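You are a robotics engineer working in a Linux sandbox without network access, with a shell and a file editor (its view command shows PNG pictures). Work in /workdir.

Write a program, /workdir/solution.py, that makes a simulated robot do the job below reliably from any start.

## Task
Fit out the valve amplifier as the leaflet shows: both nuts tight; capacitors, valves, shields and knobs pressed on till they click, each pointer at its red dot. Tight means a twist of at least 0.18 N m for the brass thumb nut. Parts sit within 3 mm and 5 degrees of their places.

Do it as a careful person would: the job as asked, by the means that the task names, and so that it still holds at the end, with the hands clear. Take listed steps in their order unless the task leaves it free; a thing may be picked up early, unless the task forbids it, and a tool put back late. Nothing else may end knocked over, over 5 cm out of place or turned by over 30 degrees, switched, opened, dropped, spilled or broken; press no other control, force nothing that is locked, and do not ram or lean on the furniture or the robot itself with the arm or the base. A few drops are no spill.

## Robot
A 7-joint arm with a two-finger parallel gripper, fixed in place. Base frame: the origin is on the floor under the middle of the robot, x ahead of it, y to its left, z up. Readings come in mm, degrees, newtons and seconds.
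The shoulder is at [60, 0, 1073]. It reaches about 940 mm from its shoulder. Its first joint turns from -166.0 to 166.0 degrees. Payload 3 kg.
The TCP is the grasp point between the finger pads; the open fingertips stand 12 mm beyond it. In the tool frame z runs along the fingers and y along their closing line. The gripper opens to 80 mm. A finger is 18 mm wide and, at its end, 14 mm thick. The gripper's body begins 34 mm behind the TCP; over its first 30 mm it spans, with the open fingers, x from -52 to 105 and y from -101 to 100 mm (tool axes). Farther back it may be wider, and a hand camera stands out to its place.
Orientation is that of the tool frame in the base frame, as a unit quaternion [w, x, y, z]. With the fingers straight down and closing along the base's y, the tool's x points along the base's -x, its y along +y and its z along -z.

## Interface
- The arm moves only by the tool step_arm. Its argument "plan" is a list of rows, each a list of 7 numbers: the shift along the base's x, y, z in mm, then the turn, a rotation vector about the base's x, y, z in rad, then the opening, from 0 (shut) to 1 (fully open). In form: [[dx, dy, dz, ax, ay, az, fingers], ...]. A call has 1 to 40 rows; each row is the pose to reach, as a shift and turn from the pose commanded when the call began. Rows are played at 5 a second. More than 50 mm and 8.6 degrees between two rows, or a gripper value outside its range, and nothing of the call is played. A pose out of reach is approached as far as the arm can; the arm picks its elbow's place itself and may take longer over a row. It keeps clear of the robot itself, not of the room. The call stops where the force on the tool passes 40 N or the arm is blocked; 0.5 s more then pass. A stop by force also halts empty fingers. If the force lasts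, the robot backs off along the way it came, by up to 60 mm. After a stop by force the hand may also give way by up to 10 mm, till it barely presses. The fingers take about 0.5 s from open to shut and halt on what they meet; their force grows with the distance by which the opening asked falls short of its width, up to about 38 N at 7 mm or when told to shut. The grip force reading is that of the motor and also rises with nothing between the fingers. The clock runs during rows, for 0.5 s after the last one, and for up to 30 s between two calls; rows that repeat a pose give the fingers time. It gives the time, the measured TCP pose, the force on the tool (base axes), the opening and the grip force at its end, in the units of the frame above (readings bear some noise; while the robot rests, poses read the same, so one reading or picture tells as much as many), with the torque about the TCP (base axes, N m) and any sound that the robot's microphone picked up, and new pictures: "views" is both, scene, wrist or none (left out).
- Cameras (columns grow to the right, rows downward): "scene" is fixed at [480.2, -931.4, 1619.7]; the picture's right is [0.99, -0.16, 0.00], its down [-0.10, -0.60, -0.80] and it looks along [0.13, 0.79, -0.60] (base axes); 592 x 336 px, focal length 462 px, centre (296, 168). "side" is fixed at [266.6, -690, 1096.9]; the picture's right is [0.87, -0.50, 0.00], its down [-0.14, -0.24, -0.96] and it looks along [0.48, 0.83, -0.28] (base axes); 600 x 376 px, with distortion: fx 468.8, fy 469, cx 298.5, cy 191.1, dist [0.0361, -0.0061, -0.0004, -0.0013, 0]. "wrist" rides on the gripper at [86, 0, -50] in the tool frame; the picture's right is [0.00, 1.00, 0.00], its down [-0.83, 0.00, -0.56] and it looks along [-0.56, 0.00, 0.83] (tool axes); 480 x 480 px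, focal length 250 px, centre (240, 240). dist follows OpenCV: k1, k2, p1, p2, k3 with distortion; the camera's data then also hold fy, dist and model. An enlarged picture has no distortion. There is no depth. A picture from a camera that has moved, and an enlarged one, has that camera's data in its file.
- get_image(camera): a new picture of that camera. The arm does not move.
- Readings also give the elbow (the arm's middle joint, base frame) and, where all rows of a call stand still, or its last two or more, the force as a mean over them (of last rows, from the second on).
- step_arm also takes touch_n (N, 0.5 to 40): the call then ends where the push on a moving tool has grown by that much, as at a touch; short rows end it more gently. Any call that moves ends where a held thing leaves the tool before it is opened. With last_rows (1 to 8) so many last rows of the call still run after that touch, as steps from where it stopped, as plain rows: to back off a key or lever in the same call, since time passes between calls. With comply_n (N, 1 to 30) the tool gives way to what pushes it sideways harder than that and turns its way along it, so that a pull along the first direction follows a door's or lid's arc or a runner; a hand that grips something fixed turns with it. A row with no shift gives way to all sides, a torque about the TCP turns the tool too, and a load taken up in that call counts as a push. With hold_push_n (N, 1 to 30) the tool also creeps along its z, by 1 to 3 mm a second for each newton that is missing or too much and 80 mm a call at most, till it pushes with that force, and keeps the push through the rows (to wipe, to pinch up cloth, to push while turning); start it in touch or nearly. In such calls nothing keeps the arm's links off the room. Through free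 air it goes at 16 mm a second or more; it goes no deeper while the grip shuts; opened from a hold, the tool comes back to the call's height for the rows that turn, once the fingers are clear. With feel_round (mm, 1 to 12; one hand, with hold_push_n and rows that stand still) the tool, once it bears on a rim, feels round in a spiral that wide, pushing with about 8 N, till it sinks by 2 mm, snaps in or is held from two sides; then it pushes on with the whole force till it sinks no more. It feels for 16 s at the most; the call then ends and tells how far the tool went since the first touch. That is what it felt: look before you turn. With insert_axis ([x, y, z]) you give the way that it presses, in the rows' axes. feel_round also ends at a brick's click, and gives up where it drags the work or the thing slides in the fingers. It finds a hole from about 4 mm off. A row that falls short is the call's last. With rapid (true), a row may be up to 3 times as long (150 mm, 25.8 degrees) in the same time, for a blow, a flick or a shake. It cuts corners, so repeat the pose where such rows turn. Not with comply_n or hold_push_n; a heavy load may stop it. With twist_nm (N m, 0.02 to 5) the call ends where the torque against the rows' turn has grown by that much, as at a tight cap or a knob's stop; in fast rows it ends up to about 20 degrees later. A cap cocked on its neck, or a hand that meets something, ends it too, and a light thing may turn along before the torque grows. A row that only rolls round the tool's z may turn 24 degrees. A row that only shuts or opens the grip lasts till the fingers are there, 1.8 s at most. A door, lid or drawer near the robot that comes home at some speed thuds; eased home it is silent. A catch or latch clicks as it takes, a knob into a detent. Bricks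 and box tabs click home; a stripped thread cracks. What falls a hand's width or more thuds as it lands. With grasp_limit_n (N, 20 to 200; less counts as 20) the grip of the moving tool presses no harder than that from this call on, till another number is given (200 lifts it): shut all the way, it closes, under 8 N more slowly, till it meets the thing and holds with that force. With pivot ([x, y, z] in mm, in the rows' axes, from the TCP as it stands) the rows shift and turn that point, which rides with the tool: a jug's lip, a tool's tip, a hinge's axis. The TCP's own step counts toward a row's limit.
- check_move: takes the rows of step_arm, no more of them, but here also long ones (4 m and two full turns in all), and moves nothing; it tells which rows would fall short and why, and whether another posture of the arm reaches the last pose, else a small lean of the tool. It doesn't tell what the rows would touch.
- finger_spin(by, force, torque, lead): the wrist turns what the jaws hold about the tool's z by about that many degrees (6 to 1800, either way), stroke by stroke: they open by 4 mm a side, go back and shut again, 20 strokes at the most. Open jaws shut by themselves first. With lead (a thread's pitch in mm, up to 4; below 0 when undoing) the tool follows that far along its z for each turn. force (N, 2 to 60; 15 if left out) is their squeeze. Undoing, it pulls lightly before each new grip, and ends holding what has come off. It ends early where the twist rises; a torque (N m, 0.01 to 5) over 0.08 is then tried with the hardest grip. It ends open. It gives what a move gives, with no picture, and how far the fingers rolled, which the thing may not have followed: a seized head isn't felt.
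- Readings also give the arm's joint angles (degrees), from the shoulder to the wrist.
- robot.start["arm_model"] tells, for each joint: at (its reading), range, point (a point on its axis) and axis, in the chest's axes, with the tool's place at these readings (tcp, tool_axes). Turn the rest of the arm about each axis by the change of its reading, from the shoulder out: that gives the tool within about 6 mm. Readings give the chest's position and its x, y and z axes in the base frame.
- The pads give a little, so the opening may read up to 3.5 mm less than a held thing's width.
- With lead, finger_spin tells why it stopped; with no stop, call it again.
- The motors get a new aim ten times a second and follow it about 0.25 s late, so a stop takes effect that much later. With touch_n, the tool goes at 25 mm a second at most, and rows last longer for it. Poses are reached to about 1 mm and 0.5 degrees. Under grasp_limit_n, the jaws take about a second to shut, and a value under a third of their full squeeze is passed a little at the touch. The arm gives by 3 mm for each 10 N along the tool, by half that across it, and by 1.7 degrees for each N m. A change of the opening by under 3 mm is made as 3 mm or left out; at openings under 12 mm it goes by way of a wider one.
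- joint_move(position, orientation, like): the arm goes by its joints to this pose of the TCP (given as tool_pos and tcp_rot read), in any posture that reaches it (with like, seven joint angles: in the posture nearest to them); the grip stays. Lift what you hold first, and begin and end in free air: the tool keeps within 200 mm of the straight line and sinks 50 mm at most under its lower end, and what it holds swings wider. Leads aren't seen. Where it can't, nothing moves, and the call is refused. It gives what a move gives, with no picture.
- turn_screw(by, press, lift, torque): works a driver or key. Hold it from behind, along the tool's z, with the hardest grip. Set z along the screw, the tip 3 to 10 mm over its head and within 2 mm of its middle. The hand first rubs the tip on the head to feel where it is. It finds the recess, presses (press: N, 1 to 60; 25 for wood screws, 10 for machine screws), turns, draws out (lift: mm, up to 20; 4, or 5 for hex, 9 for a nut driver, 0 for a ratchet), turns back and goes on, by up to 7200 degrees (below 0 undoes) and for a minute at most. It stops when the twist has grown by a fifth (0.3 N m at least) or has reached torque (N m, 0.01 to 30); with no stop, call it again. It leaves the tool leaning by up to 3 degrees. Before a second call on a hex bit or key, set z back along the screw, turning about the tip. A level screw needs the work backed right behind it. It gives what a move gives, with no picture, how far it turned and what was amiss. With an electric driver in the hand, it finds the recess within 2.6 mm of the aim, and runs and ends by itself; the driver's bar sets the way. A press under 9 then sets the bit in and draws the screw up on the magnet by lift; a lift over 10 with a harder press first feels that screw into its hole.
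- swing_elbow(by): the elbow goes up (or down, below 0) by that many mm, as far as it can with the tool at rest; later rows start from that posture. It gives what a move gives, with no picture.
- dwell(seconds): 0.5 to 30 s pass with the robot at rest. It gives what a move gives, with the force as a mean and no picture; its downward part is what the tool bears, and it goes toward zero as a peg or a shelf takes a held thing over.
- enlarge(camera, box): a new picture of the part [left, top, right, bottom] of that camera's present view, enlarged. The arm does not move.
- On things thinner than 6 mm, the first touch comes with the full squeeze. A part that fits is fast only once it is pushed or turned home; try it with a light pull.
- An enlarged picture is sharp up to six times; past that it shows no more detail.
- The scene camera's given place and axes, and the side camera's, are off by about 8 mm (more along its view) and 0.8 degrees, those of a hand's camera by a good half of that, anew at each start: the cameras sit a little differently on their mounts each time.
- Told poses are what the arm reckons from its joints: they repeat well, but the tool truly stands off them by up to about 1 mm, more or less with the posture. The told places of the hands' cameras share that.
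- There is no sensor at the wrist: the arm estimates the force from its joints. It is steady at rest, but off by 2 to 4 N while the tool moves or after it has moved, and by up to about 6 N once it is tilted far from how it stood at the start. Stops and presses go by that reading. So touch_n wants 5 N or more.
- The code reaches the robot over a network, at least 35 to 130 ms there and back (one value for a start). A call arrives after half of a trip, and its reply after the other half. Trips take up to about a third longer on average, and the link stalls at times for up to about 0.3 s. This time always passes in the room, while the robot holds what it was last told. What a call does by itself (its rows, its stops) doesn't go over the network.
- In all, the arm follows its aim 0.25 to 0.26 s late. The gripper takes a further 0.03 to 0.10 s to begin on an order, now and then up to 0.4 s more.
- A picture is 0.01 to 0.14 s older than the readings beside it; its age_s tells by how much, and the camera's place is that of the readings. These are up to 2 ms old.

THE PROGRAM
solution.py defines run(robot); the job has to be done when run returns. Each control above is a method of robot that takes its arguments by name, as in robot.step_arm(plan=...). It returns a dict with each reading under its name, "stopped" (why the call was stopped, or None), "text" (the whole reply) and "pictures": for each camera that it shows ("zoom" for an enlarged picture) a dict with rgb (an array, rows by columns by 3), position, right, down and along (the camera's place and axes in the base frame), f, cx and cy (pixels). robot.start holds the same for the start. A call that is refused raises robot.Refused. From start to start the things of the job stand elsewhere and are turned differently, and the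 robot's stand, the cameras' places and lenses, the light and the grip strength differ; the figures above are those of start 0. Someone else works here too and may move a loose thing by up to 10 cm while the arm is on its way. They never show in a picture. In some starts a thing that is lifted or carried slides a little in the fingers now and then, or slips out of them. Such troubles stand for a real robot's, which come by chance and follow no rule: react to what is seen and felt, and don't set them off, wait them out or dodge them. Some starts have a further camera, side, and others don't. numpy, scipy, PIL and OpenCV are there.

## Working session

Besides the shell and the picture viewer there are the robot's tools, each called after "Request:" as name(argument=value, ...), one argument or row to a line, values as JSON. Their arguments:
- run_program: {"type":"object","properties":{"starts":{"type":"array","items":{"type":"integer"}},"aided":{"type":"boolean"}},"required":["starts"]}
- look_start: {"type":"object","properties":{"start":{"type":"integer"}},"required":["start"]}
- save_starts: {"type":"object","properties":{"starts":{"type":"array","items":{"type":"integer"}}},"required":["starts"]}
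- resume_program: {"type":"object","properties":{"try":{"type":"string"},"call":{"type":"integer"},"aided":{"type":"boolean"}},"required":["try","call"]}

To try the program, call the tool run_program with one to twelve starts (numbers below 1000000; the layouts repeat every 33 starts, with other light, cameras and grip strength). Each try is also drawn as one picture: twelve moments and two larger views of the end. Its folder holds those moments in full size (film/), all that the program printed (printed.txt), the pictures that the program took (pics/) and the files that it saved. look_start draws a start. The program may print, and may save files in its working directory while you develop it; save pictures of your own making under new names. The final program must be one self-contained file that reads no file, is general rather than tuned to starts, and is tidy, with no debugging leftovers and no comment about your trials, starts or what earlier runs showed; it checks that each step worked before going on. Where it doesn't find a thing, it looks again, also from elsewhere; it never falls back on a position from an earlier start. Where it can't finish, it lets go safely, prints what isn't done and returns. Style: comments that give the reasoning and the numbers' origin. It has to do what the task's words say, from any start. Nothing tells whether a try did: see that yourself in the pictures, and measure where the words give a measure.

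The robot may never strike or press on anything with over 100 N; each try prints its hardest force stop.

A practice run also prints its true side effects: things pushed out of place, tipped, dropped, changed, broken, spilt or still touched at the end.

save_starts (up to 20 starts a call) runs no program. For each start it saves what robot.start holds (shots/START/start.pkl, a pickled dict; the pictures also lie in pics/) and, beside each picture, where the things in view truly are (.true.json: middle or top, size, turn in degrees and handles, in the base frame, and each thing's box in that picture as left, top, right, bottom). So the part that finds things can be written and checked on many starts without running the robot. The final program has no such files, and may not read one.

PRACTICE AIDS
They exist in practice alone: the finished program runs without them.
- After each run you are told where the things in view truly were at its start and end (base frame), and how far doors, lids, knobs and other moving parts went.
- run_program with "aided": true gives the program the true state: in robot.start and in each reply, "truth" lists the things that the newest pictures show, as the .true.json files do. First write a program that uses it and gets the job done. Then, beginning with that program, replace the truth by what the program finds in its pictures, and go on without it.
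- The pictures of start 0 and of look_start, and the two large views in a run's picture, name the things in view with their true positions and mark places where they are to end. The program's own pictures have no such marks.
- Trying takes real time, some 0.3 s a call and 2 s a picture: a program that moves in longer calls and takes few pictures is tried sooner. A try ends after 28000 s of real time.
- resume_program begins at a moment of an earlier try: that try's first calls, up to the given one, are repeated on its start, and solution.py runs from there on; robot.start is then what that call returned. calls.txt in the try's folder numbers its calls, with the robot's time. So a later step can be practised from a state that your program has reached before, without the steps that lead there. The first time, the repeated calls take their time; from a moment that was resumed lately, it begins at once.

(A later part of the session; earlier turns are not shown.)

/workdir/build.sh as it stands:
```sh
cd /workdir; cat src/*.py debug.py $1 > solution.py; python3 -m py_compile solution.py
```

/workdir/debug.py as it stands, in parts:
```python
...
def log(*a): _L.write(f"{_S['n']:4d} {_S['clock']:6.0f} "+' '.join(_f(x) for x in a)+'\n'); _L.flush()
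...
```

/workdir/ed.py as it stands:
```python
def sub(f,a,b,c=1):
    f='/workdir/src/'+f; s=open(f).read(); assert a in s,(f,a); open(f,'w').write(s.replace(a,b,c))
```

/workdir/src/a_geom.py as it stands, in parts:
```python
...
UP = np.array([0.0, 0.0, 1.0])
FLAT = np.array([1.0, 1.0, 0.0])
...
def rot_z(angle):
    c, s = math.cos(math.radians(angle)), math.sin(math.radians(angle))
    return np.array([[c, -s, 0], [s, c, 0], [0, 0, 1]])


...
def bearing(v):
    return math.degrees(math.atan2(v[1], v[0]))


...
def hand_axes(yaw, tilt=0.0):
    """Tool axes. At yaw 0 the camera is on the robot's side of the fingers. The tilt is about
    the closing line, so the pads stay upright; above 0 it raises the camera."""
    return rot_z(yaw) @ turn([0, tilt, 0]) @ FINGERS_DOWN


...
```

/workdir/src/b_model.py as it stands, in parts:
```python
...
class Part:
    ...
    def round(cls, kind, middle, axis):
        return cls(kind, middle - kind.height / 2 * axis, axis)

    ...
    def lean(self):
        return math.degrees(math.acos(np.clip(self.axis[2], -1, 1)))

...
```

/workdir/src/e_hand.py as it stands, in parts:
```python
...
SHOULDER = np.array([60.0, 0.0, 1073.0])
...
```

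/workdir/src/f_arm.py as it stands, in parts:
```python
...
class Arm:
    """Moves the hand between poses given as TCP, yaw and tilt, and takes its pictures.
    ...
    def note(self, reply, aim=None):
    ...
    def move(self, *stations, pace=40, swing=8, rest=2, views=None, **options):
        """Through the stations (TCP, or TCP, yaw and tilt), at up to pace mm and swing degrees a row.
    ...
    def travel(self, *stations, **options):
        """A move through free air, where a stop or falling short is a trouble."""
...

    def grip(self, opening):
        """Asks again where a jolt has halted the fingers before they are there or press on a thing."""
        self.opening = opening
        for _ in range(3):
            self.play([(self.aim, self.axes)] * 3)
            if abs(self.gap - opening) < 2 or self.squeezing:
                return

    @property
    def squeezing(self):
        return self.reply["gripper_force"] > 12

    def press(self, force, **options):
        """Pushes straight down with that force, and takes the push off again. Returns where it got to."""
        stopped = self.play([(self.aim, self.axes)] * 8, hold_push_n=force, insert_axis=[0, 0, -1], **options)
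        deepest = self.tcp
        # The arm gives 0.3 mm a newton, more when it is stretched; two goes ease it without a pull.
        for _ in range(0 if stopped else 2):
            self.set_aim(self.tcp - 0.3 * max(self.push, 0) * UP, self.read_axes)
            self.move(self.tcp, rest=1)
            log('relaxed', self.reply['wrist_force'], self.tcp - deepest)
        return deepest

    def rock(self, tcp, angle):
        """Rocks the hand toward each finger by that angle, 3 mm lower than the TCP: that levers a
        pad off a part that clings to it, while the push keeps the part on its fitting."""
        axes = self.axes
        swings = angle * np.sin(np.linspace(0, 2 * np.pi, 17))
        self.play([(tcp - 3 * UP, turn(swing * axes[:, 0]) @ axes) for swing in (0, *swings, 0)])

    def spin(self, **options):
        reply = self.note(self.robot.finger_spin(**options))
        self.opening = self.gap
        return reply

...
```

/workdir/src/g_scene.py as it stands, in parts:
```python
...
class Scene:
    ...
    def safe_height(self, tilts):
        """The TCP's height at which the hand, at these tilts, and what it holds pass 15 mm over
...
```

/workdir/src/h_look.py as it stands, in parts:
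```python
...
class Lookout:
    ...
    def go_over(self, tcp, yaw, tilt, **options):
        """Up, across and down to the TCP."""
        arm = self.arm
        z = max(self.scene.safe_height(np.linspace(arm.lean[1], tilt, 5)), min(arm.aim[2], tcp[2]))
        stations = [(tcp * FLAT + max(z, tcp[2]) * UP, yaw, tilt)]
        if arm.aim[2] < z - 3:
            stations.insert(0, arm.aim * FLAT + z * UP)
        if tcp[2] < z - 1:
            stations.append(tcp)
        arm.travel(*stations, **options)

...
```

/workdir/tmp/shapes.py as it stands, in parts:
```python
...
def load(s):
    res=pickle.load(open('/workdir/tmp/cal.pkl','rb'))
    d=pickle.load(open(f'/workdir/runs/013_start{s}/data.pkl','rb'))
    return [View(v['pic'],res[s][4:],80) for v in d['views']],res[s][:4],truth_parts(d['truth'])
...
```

Request:
run_program(
  starts=[64,65,66,67,68,69,70,71,72,73],
)

```text
start 64: the program ran to its end; ended at 1183 s after 331 calls; force stops 1, the hardest at 40 N; side effects: none; picture: runs/054_start64/film.png
truly, at the start (base frame, mm): amplifier chassis middle [650.0, 58.0, 794.0], turned -96.0 degrees; ring transformer middle [728.0, -212.0, 763.0], turned -91.0 degrees; clamp disc middle [648.0, -211.0, 749.0], turned -91.0 degrees; ring transformer middle [726.0, -316.0, 763.0], turned -91.0 degrees; clamp disc middle [646.0, -315.0, 749.0], turned -91.0 degrees; small valve middle [616.0, 452.0, 773.0], turned -90.0 degrees; valve shield middle [548.0, 452.0, 776.0], turned -90.0 degrees; small valve middle [616.0, 380.0, 773.0], turned -90.0 degrees; valve shield middle [548.0, 380.0, 776.0], turned -90.0 degrees; small valve middle [616.0, 308.0, 773.0], turned -90.0 degrees; valve shield middle [548.0, 308.0, 776.0],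 turned -90.0 degrees; rectifier valve middle [684.0, 452.0, 791.0], turned -90.0 degrees; power valve middle [684.0, 380.0, 786.0], turned -90.0 degrees; power valve middle [684.0, 308.0, 786.0], turned -90.0 degrees; can capacitor middle [752.0, 452.0, 770.0], turned -90.0 degrees; can capacitor middle [752.0, 308.0, 770.0], turned -90.0 degrees
truly, at the end (base frame, mm): amplifier chassis middle [650.0, 59.0, 794.0], turned -96.0 degrees; ring transformer middle [696.0, -63.0, 810.0], turned -69.0 degrees; clamp disc middle [697.0, -62.0, 832.0], turned -136.0 degrees; ring transformer middle [722.0, 166.0, 810.0], turned -41.0 degrees; clamp disc middle [722.0, 166.0, 832.0], turned -35.0 degrees; small valve middle [598.0, 190.0, 822.0], turned -40.0 degrees; valve shield middle [598.0, 190.0, 823.0], turned -36.0 degrees; small valve middle [592.0, 137.0, 822.0], turned -141.0 degrees; valve shield middle [592.0, 137.0, 823.0], turned -171.0 degrees; small valve middle [586.0, 85.0, 822.0], turned -102.0 degrees; valve shield middle [586.0, 85.0, 823.0], turned -126.0 degrees; rectifier valve middle [655.0, 134.0, 840.0], turned -115.0 degrees; power valve middle [646.0, 59.0, 835.0], turned -118.0 degrees; power valve middle [637.0, -16.0, 834.0], turned -118.0 degrees; can capacitor middle [717.0, 82.0, 817.0], turned -76.0 degrees; can capacitor middle [710.0, 22.0, 817.0], turned -93.0 degrees
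The amplifier is fitted out.

start 65: the program ran to its end; ended at 1193 s after 337 calls; force stops 2, the hardest at 40 N; side effects: none; picture: runs/054_start65/film.png
truly, at the start (base frame, mm): amplifier chassis middle [653.0, 64.0, 794.0], turned -89.0 degrees; ring transformer middle [726.0, -193.0, 763.0], turned -91.0 degrees; clamp disc middle [646.0, -192.0, 749.0], turned -91.0 degrees; ring transformer middle [725.0, -297.0, 763.0], turned -91.0 degrees; clamp disc middle [645.0, -296.0, 749.0], turned -91.0 degrees; small valve middle [616.0, 452.0, 773.0], turned -90.0 degrees; valve shield middle [548.0, 452.0, 776.0], turned -90.0 degrees; small valve middle [616.0, 380.0, 773.0], turned -90.0 degrees; valve shield middle [548.0, 380.0, 776.0], turned -90.0 degrees; small valve middle [616.0, 308.0, 773.0], turned -90.0 degrees; valve shield middle [548.0, 308.0, 776.0], turned -90.0 degrees; rectifier valve middle [684.0, 452.0, 791.0], turned -90.0 degrees; power valve middle [684.0, 380.0, 786.0], turned -90.0 degrees; power valve middle [684.0, 308.0, 786.0], turned -90.0 degrees; can capacitor middle [752.0, 452.0, 770.0], turned -90.0 degrees; can capacitor middle [752.0, 308.0, 770.0], turned -90.0 degrees
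truly, at the end (base frame, mm): amplifier chassis middle [652.0, 64.0, 794.0], turned -89.0 degrees; ring transformer middle [714.0, -49.0, 810.0], turned -59.0 degrees; clamp disc middle [715.0, -50.0, 832.0], turned -158.0 degrees; ring transformer middle [710.0, 180.0, 810.0], turned -41.0 degrees; clamp disc middle [711.0, 181.0, 832.0], turned -39.0 degrees; small valve middle [584.0, 188.0, 822.0], turned -160.0 degrees; valve shield middle [584.0, 188.0, 823.0], turned -160.0 degrees; small valve middle [585.0, 135.0, 822.0], turned -149.0 degrees; valve shield middle [585.0, 135.0, 823.0], turned -158.0 degrees; small valve middle [586.0, 82.0, 822.0], turned -101.0 degrees; valve shield middle [586.0, 82.0, 823.0], turned -117.0 degrees; rectifier valve middle [648.0, 139.0, 840.0], turned -114.0 degrees; power valve middle [648.0, 64.0, 835.0], turned -116.0 degrees; power valve middle [650.0, -11.0, 835.0], turned -118.0 degrees; can capacitor middle [716.0, 95.0, 817.0], turned -65.0 degrees; can capacitor middle [717.0, 35.0, 817.0], turned -101.0 degrees
The amplifier is fitted out.

start 66: the program ran to its end; ended at 1351 s after 378 calls; force stops 0; side effects: none; picture: runs/054_start66/film.png
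truly, at the start (base frame, mm): amplifier chassis middle [698.0, 122.0, 794.0], turned -92.0 degrees; ring transformer middle [799.0, -148.0, 763.0], turned -91.0 degrees; clamp disc middle [719.0, -147.0, 749.0], turned -91.0 degrees; ring transformer middle [798.0, -252.0, 763.0], turned -91.0 degrees; clamp disc middle [718.0, -251.0, 749.0], turned -91.0 degrees; small valve middle [666.0, 502.0, 773.0], turned -90.0 degrees; valve shield middle [598.0, 502.0, 776.0], turned -90.0 degrees; small valve middle [666.0, 430.0, 773.0], turned -90.0 degrees; valve shield middle [598.0, 430.0, 776.0], turned -90.0 degrees; small valve middle [666.0, 358.0, 773.0], turned -90.0 degrees; valve shield middle [598.0, 358.0, 776.0], turned -90.0 degrees; rectifier valve middle [734.0, 502.0, 791.0], turned -90.0 degrees; power valve middle [734.0, 430.0, 786.0], turned -90.0 degrees; power valve middle [734.0, 358.0, 786.0], turned -90.0 degrees; can capacitor middle [802.0, 502.0, 770.0], turned -90.0 degrees; can capacitor middle [802.0, 358.0, 770.0], turned -90.0 degrees
truly, at the end (base frame, mm): amplifier chassis middle [697.0, 122.0, 794.0], turned -91.0 degrees; ring transformer middle [755.0, 5.0, 810.0], turned -59.0 degrees; clamp disc middle [755.0, 6.0, 832.0], turned -38.0 degrees; ring transformer middle [761.0, 236.0, 810.0], turned -43.0 degrees; clamp disc middle [760.0, 235.0, 832.0], turned -42.0 degrees; small valve middle [634.0, 249.0, 822.0], turned -40.0 degrees; valve shield middle [634.0, 249.0, 823.0], turned -60.0 degrees; small valve middle [633.0, 196.0, 822.0], turned -180.0 degrees; valve shield middle [633.0, 196.0, 823.0], turned -166.0 degrees; small valve middle [632.0, 143.0, 822.0], turned -97.0 degrees; valve shield middle [632.0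, 143.0, 823.0], turned -123.0 degrees; rectifier valve middle [696.0, 198.0, 840.0], turned -112.0 degrees; power valve middle [693.0, 123.0, 834.0], turned -119.0 degrees; power valve middle [691.0, 48.0, 834.0], turned -118.0 degrees; can capacitor middle [762.0, 151.0, 817.0], turned -74.0 degrees; can capacitor middle [761.0, 91.0, 817.0], turned -98.0 degrees
The amplifier is fitted out.

start 67: the program ran to its end; ended at 748 s after 138 calls; force stops 1, the hardest at 40 N; side effects: none; picture: runs/054_start67/film.png
truly, at the start (base frame, mm): amplifier chassis middle [612.0, 171.0, 794.0], turned -90.0 degrees; ring transformer middle [698.0, -93.0, 763.0], turned -83.0 degrees; clamp disc middle [618.0, -103.0, 749.0], turned -83.0 degrees; ring transformer middle [710.0, -197.0, 763.0], turned -83.0 degrees; clamp disc middle [630.0, -206.0, 749.0], turned -83.0 degrees; small valve middle [566.0, 548.0, 773.0], turned -89.0 degrees; valve shield middle [498.0, 547.0, 776.0], turned -89.0 degrees; small valve middle [568.0, 476.0, 773.0], turned -89.0 degrees; valve shield middle [500.0, 475.0, 776.0], turned -89.0 degrees; small valve middle [569.0, 404.0, 773.0], turned -89.0 degrees; valve shield middle [501.0, 403.0, 776.0], turned -89.0 degrees; rectifier valve middle [634.0, 550.0, 791.0], turned -89.0 degrees; power valve middle [636.0, 478.0, 786.0], turned -89.0 degrees; power valve middle [637.0, 406.0, 786.0], turned -89.0 degrees; can capacitor middle [702.0, 551.0, 770.0], turned -89.0 degrees; can capacitor middle [705.0, 407.0, 770.0], turned -89.0 degrees
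truly, at the end (base frame, mm): amplifier chassis middle [611.0, 171.0, 794.0], turned -90.0 degrees; ring transformer middle [671.0, 55.0, 810.0], turned -60.0 degrees; clamp disc middle [671.0, 56.0, 832.0], turned -119.0 degrees; ring transformer middle [671.0, 286.0, 810.0], turned -31.0 degrees; clamp disc middle [672.0, 286.0, 832.0], turned -47.0 degrees; small valve middle [566.0, 548.0, 773.0], turned -89.0 degrees; valve shield middle [498.0, 547.0, 776.0], turned -89.0 degrees; small valve middle [568.0, 476.0, 773.0], turned -89.0 degrees; valve shield middle [500.0, 475.0, 776.0], turned -89.0 degrees; small valve middle [569.0, 404.0, 773.0], turned -89.0 degrees; valve shield middle [501.0, 403.0, 776.0], turned -89.0 degrees; rectifier valve middle [634.0, 550.0, 791.0], turned -89.0 degrees; power valve middle [636.0, 478.0, 786.0], turned -89.0 degrees; power valve middle [637.0, 406.0, 786.0], turned -89.0 degrees; can capacitor middle [702.0, 551.0, 770.0], turned -89.0 degrees; can capacitor middle [705.0, 407.0, 770.0], turned -89.0 degrees
Trouble: the clamp disc is not where it was.
Trouble: the arm fell short of its aim.
Trouble: the arm fell short of its aim.
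Trouble: the arm fell short of its aim.
Trouble: the arm fell short of its aim.
Given up: the arm fell short of its aim.
Not fitted: capacitor, capacitor, power valve, power valve, rectifier, small valve, small valve, small valve, shield, shield, shield, knob, knob, knob.

start 68: the program ran to its end; ended at 2511 s after 616 calls; force stops 1, the hardest at 40 N; side effects: none; picture: runs/054_start68/film.png
truly, at the start (base frame, mm): amplifier chassis middle [667.0, 13.0, 794.0], turned -90.0 degrees; ring transformer middle [755.0, -248.0, 763.0], turned -92.0 degrees; clamp disc middle [676.0, -245.0, 749.0], turned -92.0 degrees; ring transformer middle [752.0, -352.0, 763.0], turned -92.0 degrees; clamp disc middle [672.0, -349.0, 749.0], turned -92.0 degrees; small valve middle [616.0, 402.0, 773.0], turned -90.0 degrees; valve shield middle [548.0, 402.0, 776.0], turned -90.0 degrees; small valve middle [616.0, 330.0, 773.0], turned -90.0 degrees; valve shield middle [548.0, 330.0, 776.0], turned -90.0 degrees; small valve middle [616.0, 258.0, 773.0], turned -90.0 degrees; valve shield middle [548.0, 258.0, 776.0], turned -90.0 degrees; rectifier valve middle [684.0, 402.0, 791.0], turned -90.0 degrees; power valve middle [684.0, 330.0, 786.0], turned -90.0 degrees; power valve middle [684.0, 258.0, 786.0], turned -90.0 degrees; can capacitor middle [752.0, 402.0, 770.0], turned -90.0 degrees; can capacitor middle [752.0, 258.0, 770.0], turned -90.0 degrees
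truly, at the end (base frame, mm): amplifier chassis middle [667.0, 13.0, 794.0], turned -89.0 degrees; ring transformer middle [728.0, -101.0, 810.0], turned -71.0 degrees; clamp disc middle [729.0, -102.0, 832.0], turned -158.0 degrees; ring transformer middle [726.0, 127.0, 810.0], turned -42.0 degrees; clamp disc middle [726.0, 129.0, 832.0], turned -37.0 degrees; small valve middle [600.0, 137.0, 822.0], turned -175.0 degrees; valve shield middle [600.0, 137.0, 823.0], turned -161.0 degrees; small valve middle [600.0, 84.0, 822.0], turned -162.0 degrees; valve shield middle [600.0, 84.0, 823.0], turned -167.0 degrees; small valve middle [601.0, 31.0, 822.0], turned -94.0 degrees; valve shield middle [601.0, 31.0, 823.0], turned -122.0 degrees; rectifier valve middle [663.0, 88.0, 840.0], turned -127.0 degrees; power valve middle [663.0, 13.0, 835.0], turned -118.0 degrees; power valve middle [664.0, -62.0, 835.0], turned -118.0 degrees; can capacitor middle [731.0, 43.0, 817.0], turned -77.0 degrees; can capacitor middle [732.0, -17.0, 817.0], turned -101.0 degrees
Trouble: the arm was stopped on its way (stopped in row 5: the held thing left the tool).
Trouble: the shield didn't stay where it was put.
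Trouble: the knob is not where it was.
The amplifier is fitted out.

start 69: the program ran to its end; ended at 1304 s after 374 calls; force stops 0; side effects: none; picture: runs/054_start69/film.png
truly, at the start (base frame, mm): amplifier chassis middle [673.0, 158.0, 794.0], turned -93.0 degrees; ring transformer middle [731.0, -133.0, 763.0], turned -98.0 degrees; clamp disc middle [652.0, -122.0, 749.0], turned -98.0 degrees; ring transformer middle [717.0, -236.0, 763.0], turned -98.0 degrees; clamp disc middle [638.0, -225.0, 749.0], turned -98.0 degrees; small valve middle [616.0, 552.0, 773.0], turned -90.0 degrees; valve shield middle [548.0, 552.0, 776.0], turned -90.0 degrees; small valve middle [616.0, 480.0, 773.0], turned -90.0 degrees; valve shield middle [548.0, 480.0, 776.0], turned -90.0 degrees; small valve middle [616.0, 408.0, 773.0], turned -90.0 degrees; valve shield middle [548.0, 408.0, 776.0], turned -90.0 degrees; rectifier valve middle [684.0, 552.0, 791.0], turned -90.0 degrees; power valve middle [684.0, 480.0, 786.0], turned -90.0 degrees; power valve middle [684.0, 408.0, 786.0], turned -90.0 degrees; can capacitor middle [752.0, 552.0, 770.0], turned -90.0 degrees; can capacitor middle [752.0, 408.0, 770.0], turned -90.0 degrees
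truly, at the end (base frame, mm): amplifier chassis middle [673.0, 159.0, 794.0], turned -93.0 degrees; ring transformer middle [726.0, 40.0, 810.0], turned -83.0 degrees; clamp disc middle [726.0, 40.0, 832.0], turned -52.0 degrees; ring transformer middle [739.0, 270.0, 810.0], turned -36.0 degrees; clamp disc middle [739.0, 270.0, 832.0], turned -46.0 degrees; small valve middle [614.0, 287.0, 822.0], turned -43.0 degrees; valve shield middle [614.0, 287.0, 823.0], turned -67.0 degrees; small valve middle [611.0, 234.0, 822.0], turned -179.0 degrees; valve shield middle [611.0, 234.0, 823.0], turned 169.0 degrees; small valve middle [608.0, 181.0, 822.0], turned -139.0 degrees; valve shield middle [608.0, 181.0, 823.0], turned -127.0 degrees; rectifier valve middle [674.0, 234.0, 840.0], turned -112.0 degrees; power valve middle [669.0, 159.0, 835.0], turned -115.0 degrees; power valve middle [664.0, 84.0, 835.0], turned -129.0 degrees; can capacitor middle [738.0, 185.0, 817.0], turned -76.0 degrees; can capacitor middle [735.0, 125.0, 817.0], turned -89.0 degrees
The amplifier is fitted out.

start 70: the program ran to its end; ended at 1348 s after 376 calls; force stops 0; side effects: none; picture: runs/054_start70/film.png
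truly, at the start (base frame, mm): amplifier chassis middle [679.0, 170.0, 794.0], turned -89.0 degrees; ring transformer middle [739.0, -113.0, 763.0], turned -88.0 degrees; clamp disc middle [659.0, -115.0, 749.0], turned -88.0 degrees; ring transformer middle [742.0, -217.0, 763.0], turned -88.0 degrees; clamp disc middle [662.0, -219.0, 749.0], turned -88.0 degrees; small valve middle [616.0, 552.0, 773.0], turned -90.0 degrees; valve shield middle [548.0, 552.0, 776.0], turned -90.0 degrees; small valve middle [616.0, 480.0, 773.0], turned -90.0 degrees; valve shield middle [548.0, 480.0, 776.0], turned -90.0 degrees; small valve middle [616.0, 408.0, 773.0], turned -90.0 degrees; valve shield middle [548.0, 408.0, 776.0], turned -90.0 degrees; rectifier valve middle [684.0, 552.0, 791.0], turned -90.0 degrees; power valve middle [684.0, 480.0, 786.0], turned -90.0 degrees; power valve middle [684.0, 408.0, 786.0], turned -90.0 degrees; can capacitor middle [752.0, 552.0, 770.0], turned -90.0 degrees; can capacitor middle [752.0, 408.0, 770.0], turned -90.0 degrees
truly, at the end (base frame, mm): amplifier chassis middle [679.0, 170.0, 794.0], turned -89.0 degrees; ring transformer middle [742.0, 56.0, 810.0], turned -55.0 degrees; clamp disc middle [741.0, 56.0, 832.0], turned -53.0 degrees; ring transformer middle [735.0, 286.0, 810.0], turned -38.0 degrees; clamp disc middle [737.0, 286.0, 832.0], turned -39.0 degrees; small valve middle [610.0, 293.0, 822.0], turned -42.0 degrees; valve shield middle [610.0, 293.0, 823.0], turned -57.0 degrees; small valve middle [611.0, 240.0, 822.0], turned -147.0 degrees; valve shield middle [611.0, 240.0, 823.0], turned 169.0 degrees; small valve middle [612.0, 187.0, 822.0], turned -138.0 degrees; valve shield middle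 [612.0, 187.0, 823.0], turned -117.0 degrees; rectifier valve middle [673.0, 245.0, 840.0], turned -111.0 degrees; power valve middle [675.0, 170.0, 835.0], turned -115.0 degrees; power valve middle [676.0, 95.0, 835.0], turned -121.0 degrees; can capacitor middle [742.0, 201.0, 817.0], turned -75.0 degrees; can capacitor middle [744.0, 141.0, 817.0], turned 141.0 degrees
Trouble: the knob is not where it was.
The amplifier is fitted out.

start 71: the program ran to its end; ended at 1199 s after 349 calls; force stops 0; side effects: none; picture: runs/054_start71/film.png
truly, at the start (base frame, mm): amplifier chassis middle [601.0, 64.0, 794.0], turned -93.0 degrees; ring transformer middle [684.0, -222.0, 763.0], turned -92.0 degrees; clamp disc middle [604.0, -220.0, 749.0], turned -92.0 degrees; ring transformer middle [680.0, -326.0, 763.0], turned -92.0 degrees; clamp disc middle [600.0, -323.0, 749.0], turned -92.0 degrees; small valve middle [572.0, 454.0, 773.0], turned -92.0 degrees; valve shield middle [504.0, 457.0, 776.0], turned -92.0 degrees; small valve middle [569.0, 382.0, 773.0], turned -92.0 degrees; valve shield middle [501.0, 385.0, 776.0], turned -92.0 degrees; small valve middle [567.0, 310.0, 773.0], turned -92.0 degrees; valve shield middle [499.0, 313.0, 776.0], turned -92.0 degrees; rectifier valve middle [640.0, 452.0, 791.0], turned -92.0 degrees; power valve middle [637.0, 380.0, 786.0], turned -92.0 degrees; power valve middle [634.0, 308.0, 786.0], turned -92.0 degrees; can capacitor middle [708.0, 449.0, 770.0], turned -92.0 degrees; can capacitor middle [702.0, 305.0, 770.0], turned -92.0 degrees
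truly, at the end (base frame, mm): amplifier chassis middle [601.0, 64.0, 794.0], turned -93.0 degrees; ring transformer middle [655.0, -53.0, 810.0], turned -68.0 degrees; clamp disc middle [656.0, -53.0, 832.0], turned -55.0 degrees; ring transformer middle [667.0, 176.0, 810.0], turned -38.0 degrees; clamp disc middle [667.0, 176.0, 832.0], turned -34.0 degrees; small valve middle [541.0, 192.0, 822.0], turned -42.0 degrees; valve shield middle [541.0, 192.0, 823.0], turned -64.0 degrees; small valve middle [539.0, 139.0, 822.0], turned -143.0 degrees; valve shield middle [539.0, 139.0, 823.0], turned -169.0 degrees; small valve middle [536.0, 86.0, 822.0], turned -103.0 degrees; valve shield middle [536.0, 87.0, 823.0], turned -124.0 degrees; rectifier valve middle [601.0, 139.0, 839.0], turned -114.0 degrees; power valve middle [597.0, 64.0, 834.0], turned -122.0 degrees; power valve middle [593.0, -10.0, 835.0], turned -122.0 degrees; can capacitor middle [666.0, 91.0, 817.0], turned -88.0 degrees; can capacitor middle [664.0, 31.0, 817.0], turned -95.0 degrees
The amplifier is fitted out.

start 72: the program ran to its end; ended at 1315 s after 358 calls; force stops 0; side effects: none; picture: runs/054_start72/film.png
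truly, at the start (base frame, mm): amplifier chassis middle [740.0, 110.0, 794.0], turned -82.0 degrees; ring transformer middle [777.0, -183.0, 763.0], turned -94.0 degrees; clamp disc middle [697.0, -177.0, 749.0], turned -94.0 degrees; ring transformer middle [769.0, -286.0, 763.0], turned -94.0 degrees; clamp disc middle [689.0, -280.0, 749.0], turned -94.0 degrees; small valve middle [666.0, 502.0, 773.0], turned -90.0 degrees; valve shield middle [598.0, 502.0, 776.0], turned -90.0 degrees; small valve middle [666.0, 430.0, 773.0], turned -90.0 degrees; valve shield middle [598.0, 430.0, 776.0], turned -90.0 degrees; small valve middle [666.0, 358.0, 773.0], turned -90.0 degrees; valve shield middle [598.0, 358.0, 776.0], turned -90.0 degrees; rectifier valve middle [734.0, 502.0, 791.0], turned -90.0 degrees; power valve middle [734.0, 430.0, 786.0], turned -90.0 degrees; power valve middle [734.0, 358.0, 786.0], turned -90.0 degrees; can capacitor middle [802.0, 502.0, 770.0], turned -90.0 degrees; can capacitor middle [802.0, 358.0, 770.0], turned -90.0 degrees
truly, at the end (base frame, mm): amplifier chassis middle [739.0, 110.0, 794.0], turned -82.0 degrees; ring transformer middle [814.0, 4.0, 810.0], turned -69.0 degrees; clamp disc middle [814.0, 4.0, 832.0], turned -106.0 degrees; ring transformer middle [782.0, 233.0, 810.0], turned -45.0 degrees; clamp disc middle [782.0, 232.0, 832.0], turned -42.0 degrees; small valve middle [656.0, 224.0, 822.0], turned -169.0 degrees; valve shield middle [656.0, 224.0, 823.0], turned 176.0 degrees; small valve middle [663.0, 172.0, 822.0], turned -164.0 degrees; valve shield middle [663.0, 172.0, 823.0], turned -159.0 degrees; small valve middle [671.0, 119.0, 822.0], turned -90.0 degrees; valve shield middle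 [671.0, 119.0, 823.0], turned -114.0 degrees; rectifier valve middle [724.0, 183.0, 839.0], turned -124.0 degrees; power valve middle [735.0, 109.0, 835.0], turned -118.0 degrees; power valve middle [746.0, 35.0, 835.0], turned -118.0 degrees; can capacitor middle [798.0, 149.0, 817.0], turned -125.0 degrees; can capacitor middle [807.0, 89.0, 817.0], turned -58.0 degrees
The amplifier is fitted out.

start 73: the program ran to its end; ended at 2490 s after 623 calls; force stops 1, the hardest at 46 N; side effects: none; picture: runs/054_start73/film.png
truly, at the start (base frame, mm): amplifier chassis middle [712.0, 106.0, 794.0], turned -84.0 degrees; ring transformer middle [798.0, -158.0, 763.0], turned -90.0 degrees; clamp disc middle [718.0, -158.0, 749.0], turned -90.0 degrees; ring transformer middle [798.0, -262.0, 763.0], turned -90.0 degrees; clamp disc middle [718.0, -262.0, 749.0], turned -90.0 degrees; small valve middle [662.0, 501.0, 773.0], turned -89.0 degrees; valve shield middle [594.0, 499.0, 776.0], turned -89.0 degrees; small valve middle [663.0, 429.0, 773.0], turned -89.0 degrees; valve shield middle [595.0, 427.0, 776.0], turned -89.0 degrees; small valve middle [665.0, 357.0, 773.0], turned -89.0 degrees; valve shield middle [597.0, 355.0, 776.0], turned -89.0 degrees; rectifier valve middle [730.0, 502.0, 791.0], turned -89.0 degrees; power valve middle [731.0, 430.0, 786.0], turned -89.0 degrees; power valve middle [733.0, 358.0, 786.0], turned -89.0 degrees; can capacitor middle [798.0, 504.0, 770.0], turned -89.0 degrees; can capacitor middle [801.0, 360.0, 770.0], turned -89.0 degrees
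truly, at the end (base frame, mm): amplifier chassis middle [712.0, 106.0, 794.0], turned -84.0 degrees; ring transformer middle [784.0, -2.0, 810.0], turned -70.0 degrees; clamp disc middle [785.0, -1.0, 832.0], turned -147.0 degrees; ring transformer middle [758.0, 227.0, 810.0], turned -42.0 degrees; clamp disc middle [758.0, 227.0, 832.0], turned -38.0 degrees; small valve middle [632.0, 223.0, 822.0], turned -161.0 degrees; valve shield middle [632.0, 223.0, 823.0], turned 166.0 degrees; small valve middle [638.0, 170.0, 822.0], turned -169.0 degrees; valve shield middle [638.0, 170.0, 823.0], turned -161.0 degrees; small valve middle [644.0, 117.0, 822.0], turned -88.0 degrees; valve shield middle [644.0, 117.0, 823.0], turned -114.0 degrees; rectifier valve middle [699.0, 180.0, 840.0], turned -123.0 degrees; power valve middle [708.0, 106.0, 835.0], turned -116.0 degrees; power valve middle [716.0, 31.0, 835.0], turned -118.0 degrees; can capacitor middle [773.0, 143.0, 817.0], turned -123.0 degrees; can capacitor middle [779.0, 83.0, 818.0], turned -100.0 degrees
Trouble: the arm was stopped on its way (stopped in row 6: the held thing left the tool).
Trouble: the arm was stopped on its way (stopped in row 5: the held thing left the tool).
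Trouble: the arm was stopped on its way (stopped in row 6: the held thing left the tool).
Trouble: the shield didn't stay where it was put.
The amplifier is fitted out.
```

```bash
cd /workdir; ls runs/054_start67; tail -22 runs/054_start67/calls.txt | cut -c1-330
```

```text
calls.txt
film
film.png
pics
printed.txt
solution.py
117 547.4 s step_arm
118 549.8 s step_arm
119 551.2 s step_arm
120 560.0 s step_arm
121 562.3 s step_arm
122 563.7 s step_arm
123 565.2 s step_arm
124 568.6 s step_arm
125 628.1 s finger_spin
126 688.9 s finger_spin
127 722.4 s finger_spin
128 733.6 s finger_spin
129 734.7 s step_arm
130 737.5 s step_arm
131 738.9 s step_arm
132 740.2 s step_arm
133 740.3 s enlarge
134 742.7 s step_arm
135 743.6 s step_arm
136 744.4 s step_arm
137 745.2 s step_arm
138 748.4 s step_arm
```

View /workdir/runs/054_start67/film.png

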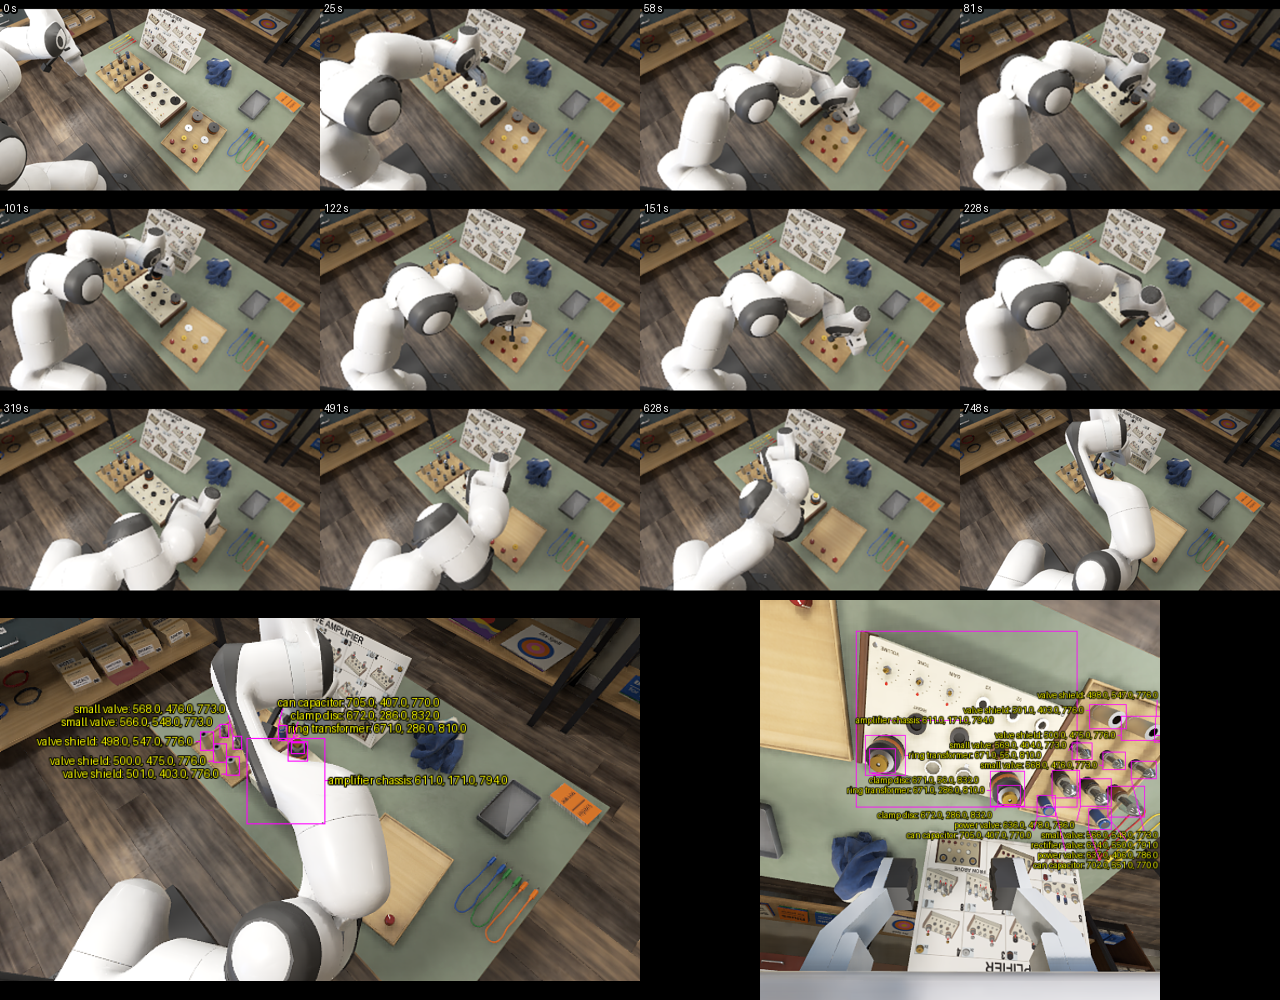

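```bash
cd /workdir; cat > tmp/jt.py <<'E'
import glob,re,sys,numpy as np
for f in sorted(glob.glob('/workdir/runs/0[2-5]*/raw.txt')):
    J=np.array([eval(m) for m in re.findall(r' j(\[[^\]]*\])',open(f).read())])
    if len(J)>100: print(f.split('/')[-2],len(J),'j3',J[:,2].min(),J[:,2].max(),'j5',J[:,4].min(),J[:,4].max(),'j6',J[:,5].min(),'j7',J[:,6].min(),J[:,6].max(),'n|j3|>25',(abs(J[:,2])>25).sum())
E
python3 tmp/jt.py | tail -32; python3 -c "
import pickle;s=pickle.load(open('shots/0/start.pkl','rb'));print([j['range'] for j in s['arm_model']['joints']] if 'joints' in s['arm_model'] else s['arm_model'])"; awk '$2>225 && $2<322' runs/054_start67/calls.txt | awk '{printf "%s:%s:%s ",$1,$2,substr($4,1,4)}'
cat > solution.py <<'E'
def run(robot):
    def show(t,r): print(t,r['clock'],r['tool_pos'],r['tcp_rot'],r['joint angles'],r['elbow'],r.get('stopped'),r['text'].split('\n')[-1][:300])
    show('start',robot.start)
    show('up',robot.step_arm(plan=[[0,0,z,0,0,0,0.5] for z in (20,40,60,60,60)]))
    show('swing',robot.swing_elbow(by=100))
    show('swing',robot.swing_elbow(by=400))
    show('swing',robot.swing_elbow(by=400))
E
```

```text
021_start5 162 j3 -73.7 7.8 j5 -36.5 48.5 j6 12.4 j7 -158.3 53.8 n|j3|>25 117
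022_start10 224 j3 -53.2 35.0 j5 -56.5 42.4 j6 19.6 j7 -161.1 75.1 n|j3|>25 92
023_start1 156 j3 -31.4 38.4 j5 -32.0 26.0 j6 11.6 j7 -168.2 119.0 n|j3|>25 5
027_start0 642 j3 -74.3 32.4 j5 -30.6 46.8 j6 7.9 j7 -188.7 113.9 n|j3|>25 167
027_start10 310 j3 -26.8 30.5 j5 -32.6 25.1 j6 -0.2 j7 -177.5 115.3 n|j3|>25 6
027_start2 471 j3 -54.9 83.9 j5 -47.7 42.8 j6 10.0 j7 -179.3 118.9 n|j3|>25 119
027_start5 261 j3 -42.7 20.7 j5 -33.4 44.4 j6 5.9 j7 -160.1 118.9 n|j3|>25 6
034_start5 102 j3 -42.7 -18.9 j5 4.8 37.7 j6 16.5 j7 1.2 59.4 n|j3|>25 2
035_start5 127 j3 -42.7 -19.4 j5 4.8 37.7 j6 17.2 j7 0.5 59.4 n|j3|>25 2
037_start5 509 j3 -42.7 -2.2 j5 2.2 37.8 j6 16.7 j7 -17.1 59.4 n|j3|>25 3
044_start46 389 j3 -26.2 37.0 j5 -31.4 44.3 j6 4.0 j7 -172.4 118.3 n|j3|>25 7
044_start47 451 j3 -35.6 24.8 j5 -25.8 31.5 j6 10.1 j7 -176.8 108.3 n|j3|>25 4
044_start48 457 j3 -52.3 23.9 j5 -32.9 36.0 j6 15.0 j7 -185.6 107.7 n|j3|>25 21
044_start49 389 j3 -47.8 26.5 j5 -39.0 52.5 j6 -6.6 j7 -179.4 119.0 n|j3|>25 9
044_start50 313 j3 -55.1 29.3 j5 -27.8 46.5 j6 4.5 j7 -185.3 118.3 n|j3|>25 47
044_start51 478 j3 -34.6 60.2 j5 -64.3 56.8 j6 -33.0 j7 -176.5 109.0 n|j3|>25 84
047_start48 284 j3 -3.7 9.9 j5 -8.6 1.3 j6 31.0 j7 0.5 54.3 n|j3|>25 0
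048_start48 364 j3 -5.9 11.0 j5 -11.4 7.3 j6 22.5 j7 -79.4 54.3 n|j3|>25 0
049_start48 623 j3 -3.7 11.0 j5 -11.6 1.3 j6 30.7 j7 -2.7 54.3 n|j3|>25 0
050_start52 296 j3 -24.7 28.8 j5 -32.0 20.7 j6 3.8 j7 -153.9 115.9 n|j3|>25 2
050_start53 175 j3 -64.5 34.4 j5 -29.2 39.8 j6 6.3 j7 -191.2 113.0 n|j3|>25 13
050_start54 294 j3 -69.4 40.6 j5 -48.2 75.3 j6 -12.6 j7 -161.2 119.1 n|j3|>25 59
050_start55 341 j3 -49.0 55.1 j5 -38.9 92.8 j6 4.1 j7 -181.0 119.0 n|j3|>25 22
050_start56 323 j3 -46.7 23.8 j5 -31.5 44.0 j6 2.7 j7 -158.8 114.3 n|j3|>25 7
050_start57 323 j3 -52.2 24.2 j5 -27.0 50.1 j6 10.8 j7 -185.9 119.2 n|j3|>25 55
053_start58 223 j3 -49.4 42.5 j5 -33.0 39.2 j6 4.0 j7 -183.1 116.1 n|j3|>25 59
053_start59 316 j3 -41.3 13.6 j5 -24.4 53.9 j6 9.7 j7 -179.0 116.3 n|j3|>25 4
053_start60 314 j3 -51.7 29.4 j5 -26.8 63.2 j6 0.9 j7 -161.1 116.0 n|j3|>25 12
053_start61 322 j3 -51.1 17.4 j5 -33.8 78.5 j6 5.3 j7 -177.8 119.1 n|j3|>25 16
053_start62 348 j3 -35.3 138.6 j5 -38.2 60.2 j6 -16.2 j7 -188.8 118.7 n|j3|>25 68
053_start63 309 j3 -32.0 35.6 j5 -30.2 58.7 j6 -1.0 j7 -158.1 116.9 n|j3|>25 3
{'at': [44.83, -16.52, 0.34, 140.84, 0.05, 55.72, 44.95], 'range': [[-164.0, 164.0], [-99.0, 99.0], [-164.0, 164.0], [6.0, 174.0], [-164.0, 164.0], [-33.0, 179.0], [-209.0, 119.0]], 'point': [[60.0, 0.0, 0.0], [60.0, 0.0, 0.0], [-3.7, -63.4, 302.9], [52.0, -7.3, 326.4], [308.6, 250.4, 178.1], [308.6, 250.4, 178.1], [370.8, 312.7, 71.0]], 'axis': [[0.0, 0.0, 1.0], [-0.705, 0.7092, 0.0], [-0.2017, -0.2005, 0.9587], [-0.709, 0.7052, -0.0017], [0.5831, 0.585, -0.5637], [-0.7087, 0.7055, -0.001], [0.0003, -0.0011, -1.0]], 'slides': [False, False, False, False, False, False, False], 'tcp': [370.8, 312.6, -29.0], 'tool_axes': [[-1.0, -0.003, -0.0003], [-0.003, 1.0, -0.0011], [0.0003, -0.0011, -1.0]]}
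64:227.6:step 65:227.7:enla 66:232.1:step 67:232.2:enla 68:236.6:step 69:236.7:enla 70:260.4:step 71:260.4:enla 72:264.8:step 73:264.9:enla 74:272.6:step 75:272.7:enla 76:293.6:step 77:293.6:enla 78:298.0:step 79:298.1:enla 80:302.5:step 81:302.6:enla 82:319.2:step 83:319.3:enla 84:320.6:step 
```

Request:
resume_program(
  try="054_start67",
  call=132,
)

```text
start 67: the program ran to its end; ended at 745 s after 4 calls; force stops 1, the hardest at 40 N; side effects: none; picture: runs/055_start67/film.png
truly, at the start (base frame, mm): amplifier chassis middle [612.0, 171.0, 794.0], turned -90.0 degrees; ring transformer middle [698.0, -93.0, 763.0], turned -83.0 degrees; clamp disc middle [618.0, -103.0, 749.0], turned -83.0 degrees; ring transformer middle [710.0, -197.0, 763.0], turned -83.0 degrees; clamp disc middle [630.0, -206.0, 749.0], turned -83.0 degrees; small valve middle [566.0, 548.0, 773.0], turned -89.0 degrees; valve shield middle [498.0, 547.0, 776.0], turned -89.0 degrees; small valve middle [568.0, 476.0, 773.0], turned -89.0 degrees; valve shield middle [500.0, 475.0, 776.0], turned -89.0 degrees; small valve middle [569.0, 404.0, 773.0], turned -89.0 degrees; valve shield middle [501.0, 403.0, 776.0], turned -89.0 degrees; rectifier valve middle [634.0, 550.0, 791.0], turned -89.0 degrees; power valve middle [636.0, 478.0, 786.0], turned -89.0 degrees; power valve middle [637.0, 406.0, 786.0], turned -89.0 degrees; can capacitor middle [702.0, 551.0, 770.0], turned -89.0 degrees; can capacitor middle [705.0, 407.0, 770.0], turned -89.0 degrees
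truly, at the end (base frame, mm): amplifier chassis middle [611.0, 171.0, 794.0], turned -90.0 degrees; ring transformer middle [671.0, 55.0, 810.0], turned -60.0 degrees; clamp disc middle [671.0, 56.0, 832.0], turned -119.0 degrees; ring transformer middle [671.0, 286.0, 810.0], turned -31.0 degrees; clamp disc middle [672.0, 286.0, 832.0], turned -47.0 degrees; small valve middle [566.0, 548.0, 773.0], turned -89.0 degrees; valve shield middle [498.0, 547.0, 776.0], turned -89.0 degrees; small valve middle [568.0, 476.0, 773.0], turned -89.0 degrees; valve shield middle [500.0, 475.0, 776.0], turned -89.0 degrees; small valve middle [569.0, 404.0, 773.0], turned -89.0 degrees; valve shield middle [501.0, 403.0, 776.0], turned -89.0 degrees; rectifier valve middle [634.0, 550.0, 791.0], turned -89.0 degrees; power valve middle [636.0, 478.0, 786.0], turned -89.0 degrees; power valve middle [637.0, 406.0, 786.0], turned -89.0 degrees; can capacitor middle [702.0, 551.0, 770.0], turned -89.0 degrees; can capacitor middle [705.0, 407.0, 770.0], turned -89.0 degrees
start 740.2 [671.8, 285.9, 881.1] [0.004, -0.652, 0.758, 0.001] [152.3, -66.7, -108.1, 93.4, -66.6, 71.5, -23.1] [361.9, -70.1, 1174.0] None stops so far: 1, the hardest at 40 N
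up 741.8 [671.4, 286.1, 941.6] [0.005, -0.652, 0.759, 0.002] [151.1, -62.8, -103.8, 92.5, -62.6, 76.0, -24.4] [352.9, -69.8, 1199.9] None stops so far: 1, the hardest at 40 N
swing 743.2 [671.9, 286.3, 941.8] [0.005, -0.653, 0.758, 0.001] [163.2, -42.3, -128.2, 94.7, -36.8, 61.1, -35.5] [318.0, -10.1, 1273.1] None stops so far: 1, the hardest at 40 N
swing 744.0 [671.9, 286.2, 941.5] [0.004, -0.653, 0.758, 0.001] [163.2, -42.3, -128.2, 94.7, -36.9, 61.1, -35.4] [318.8, -10.0, 1272.1] None stops so far: 1, the hardest at 40 N
swing 744.9 [671.9, 286.2, 941.5] [0.004, -0.653, 0.758, 0.001] [163.2, -42.3, -128.2, 94.7, -36.9, 61.2, -35.4] [318.8, -10.0, 1272.1] None stops so far: 1, the hardest at 40 N
```

```bash
cd /workdir; cp old/clean_v1.py solution.py
```

```text
(no output)
```

```bash
cd /workdir; python3 - <<'E'
from ed import sub
sub('f_arm.py','''    def grip(self, opening):''','''    @property
    def wound_up(self):
        """While the upper arm is upright, the first and third joints can turn far against each other.
        Past a right angle the arm then leans out backward, and the first joint comes to its stop."""
        return abs(self.reply["joint angles"][2]) > 85

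    def unwind(self):
        """From free air, goes to where the upper arm is about upright, as the joints turn back there
        with the least swing of the hand. That place and its joint angles are from the arm's model."""
        heading = bearing(self.aim - SHOULDER)
        tcp = SHOULDER + rot_z(heading) @ [520, 0, -50]
        self.move((tcp, heading, 0))
        x, y, z, w = Rotation.from_matrix(hand_axes(heading)).as_quat().tolist()
        self.note(self.robot.joint_move(position=tcp.tolist(), orientation=[w, x, y, z],
                                        like=[heading, 0, 0, 128, 0, 52, 0]))
        log('UNWOUND', self.reply['joint angles'], self.tcp - tcp, self.reply['text'].split('\\n')[-2:])

    def grip(self, opening):''')
sub('h_look.py','''        arm = self.arm
        z = max(self.scene.safe_height(''','''        arm = self.arm
        if arm.wound_up and not self.scene.hold:
            arm.travel(arm.aim * FLAT + max(arm.aim[2], self.scene.safe_height([arm.lean[1], 0])) * UP)
            arm.unwind()
        z = max(self.scene.safe_height(''')
E
cat > tmp/e2.py <<'E'
def _run(robot):
    arm=Arm(robot); J=lambda t: print(t,arm.reply['clock'],arm.tcp,round(arm.yaw),arm.reply['joint angles'],arm.reply['elbow'],arm.wound_up)
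    J('start'); arm.travel(arm.aim*FLAT+max(arm.aim[2],915)*UP); J('up')
    mv=arm.move
    def m(*a,**k):
        r=mv(*a,**k); J('moved'); return r
    arm.move=m
    arm.unwind(); J('unwound')
    arm.travel((np.array([705,407,915.]),20,0))
E
sh build.sh tmp/e2.py
```

```text
(no output)
```

Request:
resume_program(
  try="054_start67",
  call=132,
)

```text
start 67: the program ran to its end; ended at 751 s after 4 calls; force stops 0; side effects: none; picture: runs/056_start67/film.png
truly, at the start (base frame, mm): amplifier chassis middle [612.0, 171.0, 794.0], turned -90.0 degrees; ring transformer middle [698.0, -93.0, 763.0], turned -83.0 degrees; clamp disc middle [618.0, -103.0, 749.0], turned -83.0 degrees; ring transformer middle [710.0, -197.0, 763.0], turned -83.0 degrees; clamp disc middle [630.0, -206.0, 749.0], turned -83.0 degrees; small valve middle [566.0, 548.0, 773.0], turned -89.0 degrees; valve shield middle [498.0, 547.0, 776.0], turned -89.0 degrees; small valve middle [568.0, 476.0, 773.0], turned -89.0 degrees; valve shield middle [500.0, 475.0, 776.0], turned -89.0 degrees; small valve middle [569.0, 404.0, 773.0], turned -89.0 degrees; valve shield middle [501.0, 403.0, 776.0], turned -89.0 degrees; rectifier valve middle [634.0, 550.0, 791.0], turned -89.0 degrees; power valve middle [636.0, 478.0, 786.0], turned -89.0 degrees; power valve middle [637.0, 406.0, 786.0], turned -89.0 degrees; can capacitor middle [702.0, 551.0, 770.0], turned -89.0 degrees; can capacitor middle [705.0, 407.0, 770.0], turned -89.0 degrees
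truly, at the end (base frame, mm): amplifier chassis middle [611.0, 171.0, 794.0], turned -90.0 degrees; ring transformer middle [671.0, 55.0, 810.0], turned -60.0 degrees; clamp disc middle [671.0, 56.0, 832.0], turned -119.0 degrees; ring transformer middle [671.0, 286.0, 810.0], turned -31.0 degrees; clamp disc middle [672.0, 286.0, 832.0], turned -47.0 degrees; small valve middle [566.0, 548.0, 773.0], turned -89.0 degrees; valve shield middle [498.0, 547.0, 776.0], turned -89.0 degrees; small valve middle [568.0, 476.0, 773.0], turned -89.0 degrees; valve shield middle [500.0, 475.0, 776.0], turned -89.0 degrees; small valve middle [569.0, 404.0, 773.0], turned -89.0 degrees; valve shield middle [501.0, 403.0, 776.0], turned -89.0 degrees; rectifier valve middle [634.0, 550.0, 791.0], turned -89.0 degrees; power valve middle [636.0, 478.0, 786.0], turned -89.0 degrees; power valve middle [637.0, 406.0, 786.0], turned -89.0 degrees; can capacitor middle [702.0, 551.0, 770.0], turned -89.0 degrees; can capacitor middle [705.0, 407.0, 770.0], turned -89.0 degrees
start 740.2 [671.8 285.9 881.1] 81 [152.3, -66.7, -108.1, 93.4, -66.6, 71.5, -23.1] [361.9, -70.1, 1174.0] True
up 741.6 [671.4 286.2 915.1] 81 [151.6, -64.5, -105.7, 93.1, -64.4, 74.0, -23.8] [356.9, -69.8, 1188.9] True
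moved 744.8 [ 531.   220.4 1022.7] 25 [118.9, -45.4, -82.8, 124.5, -48.4, 70.8, 34.0] [236.9, -150.8, 1302.0] False
unwound 748.2 [ 531.1  220.3 1022.7] 25 [28.9, -1.7, -3.8, 128.1, -0.1, 53.2, 0.0] [127.1, 31.0, 1390.8] False
moved 751.2 [705.2 406.9 915.2] 20 [30.7, 49.9, 2.5, 65.6, -2.0, 65.0, 13.0] [312.0, 152.9, 1213.9] False
```

```bash
cd /workdir; cat $(ls -d runs/* | tail -1)/log.txt | cut -c1-300
```

```text
   3    748 UNWOUND [28.9, -1.7, -3.8, 128.1, -0.1, 53.2, 0.0] [ 0.    0.15 -0.3 ] ['chest axes: [[1.0, 0.0, 0.0], [0.0, 1.0, 0.0], [0.0, 0.0, 1.0]]', 'stops so far: 1, the hardest at 40 N']
```

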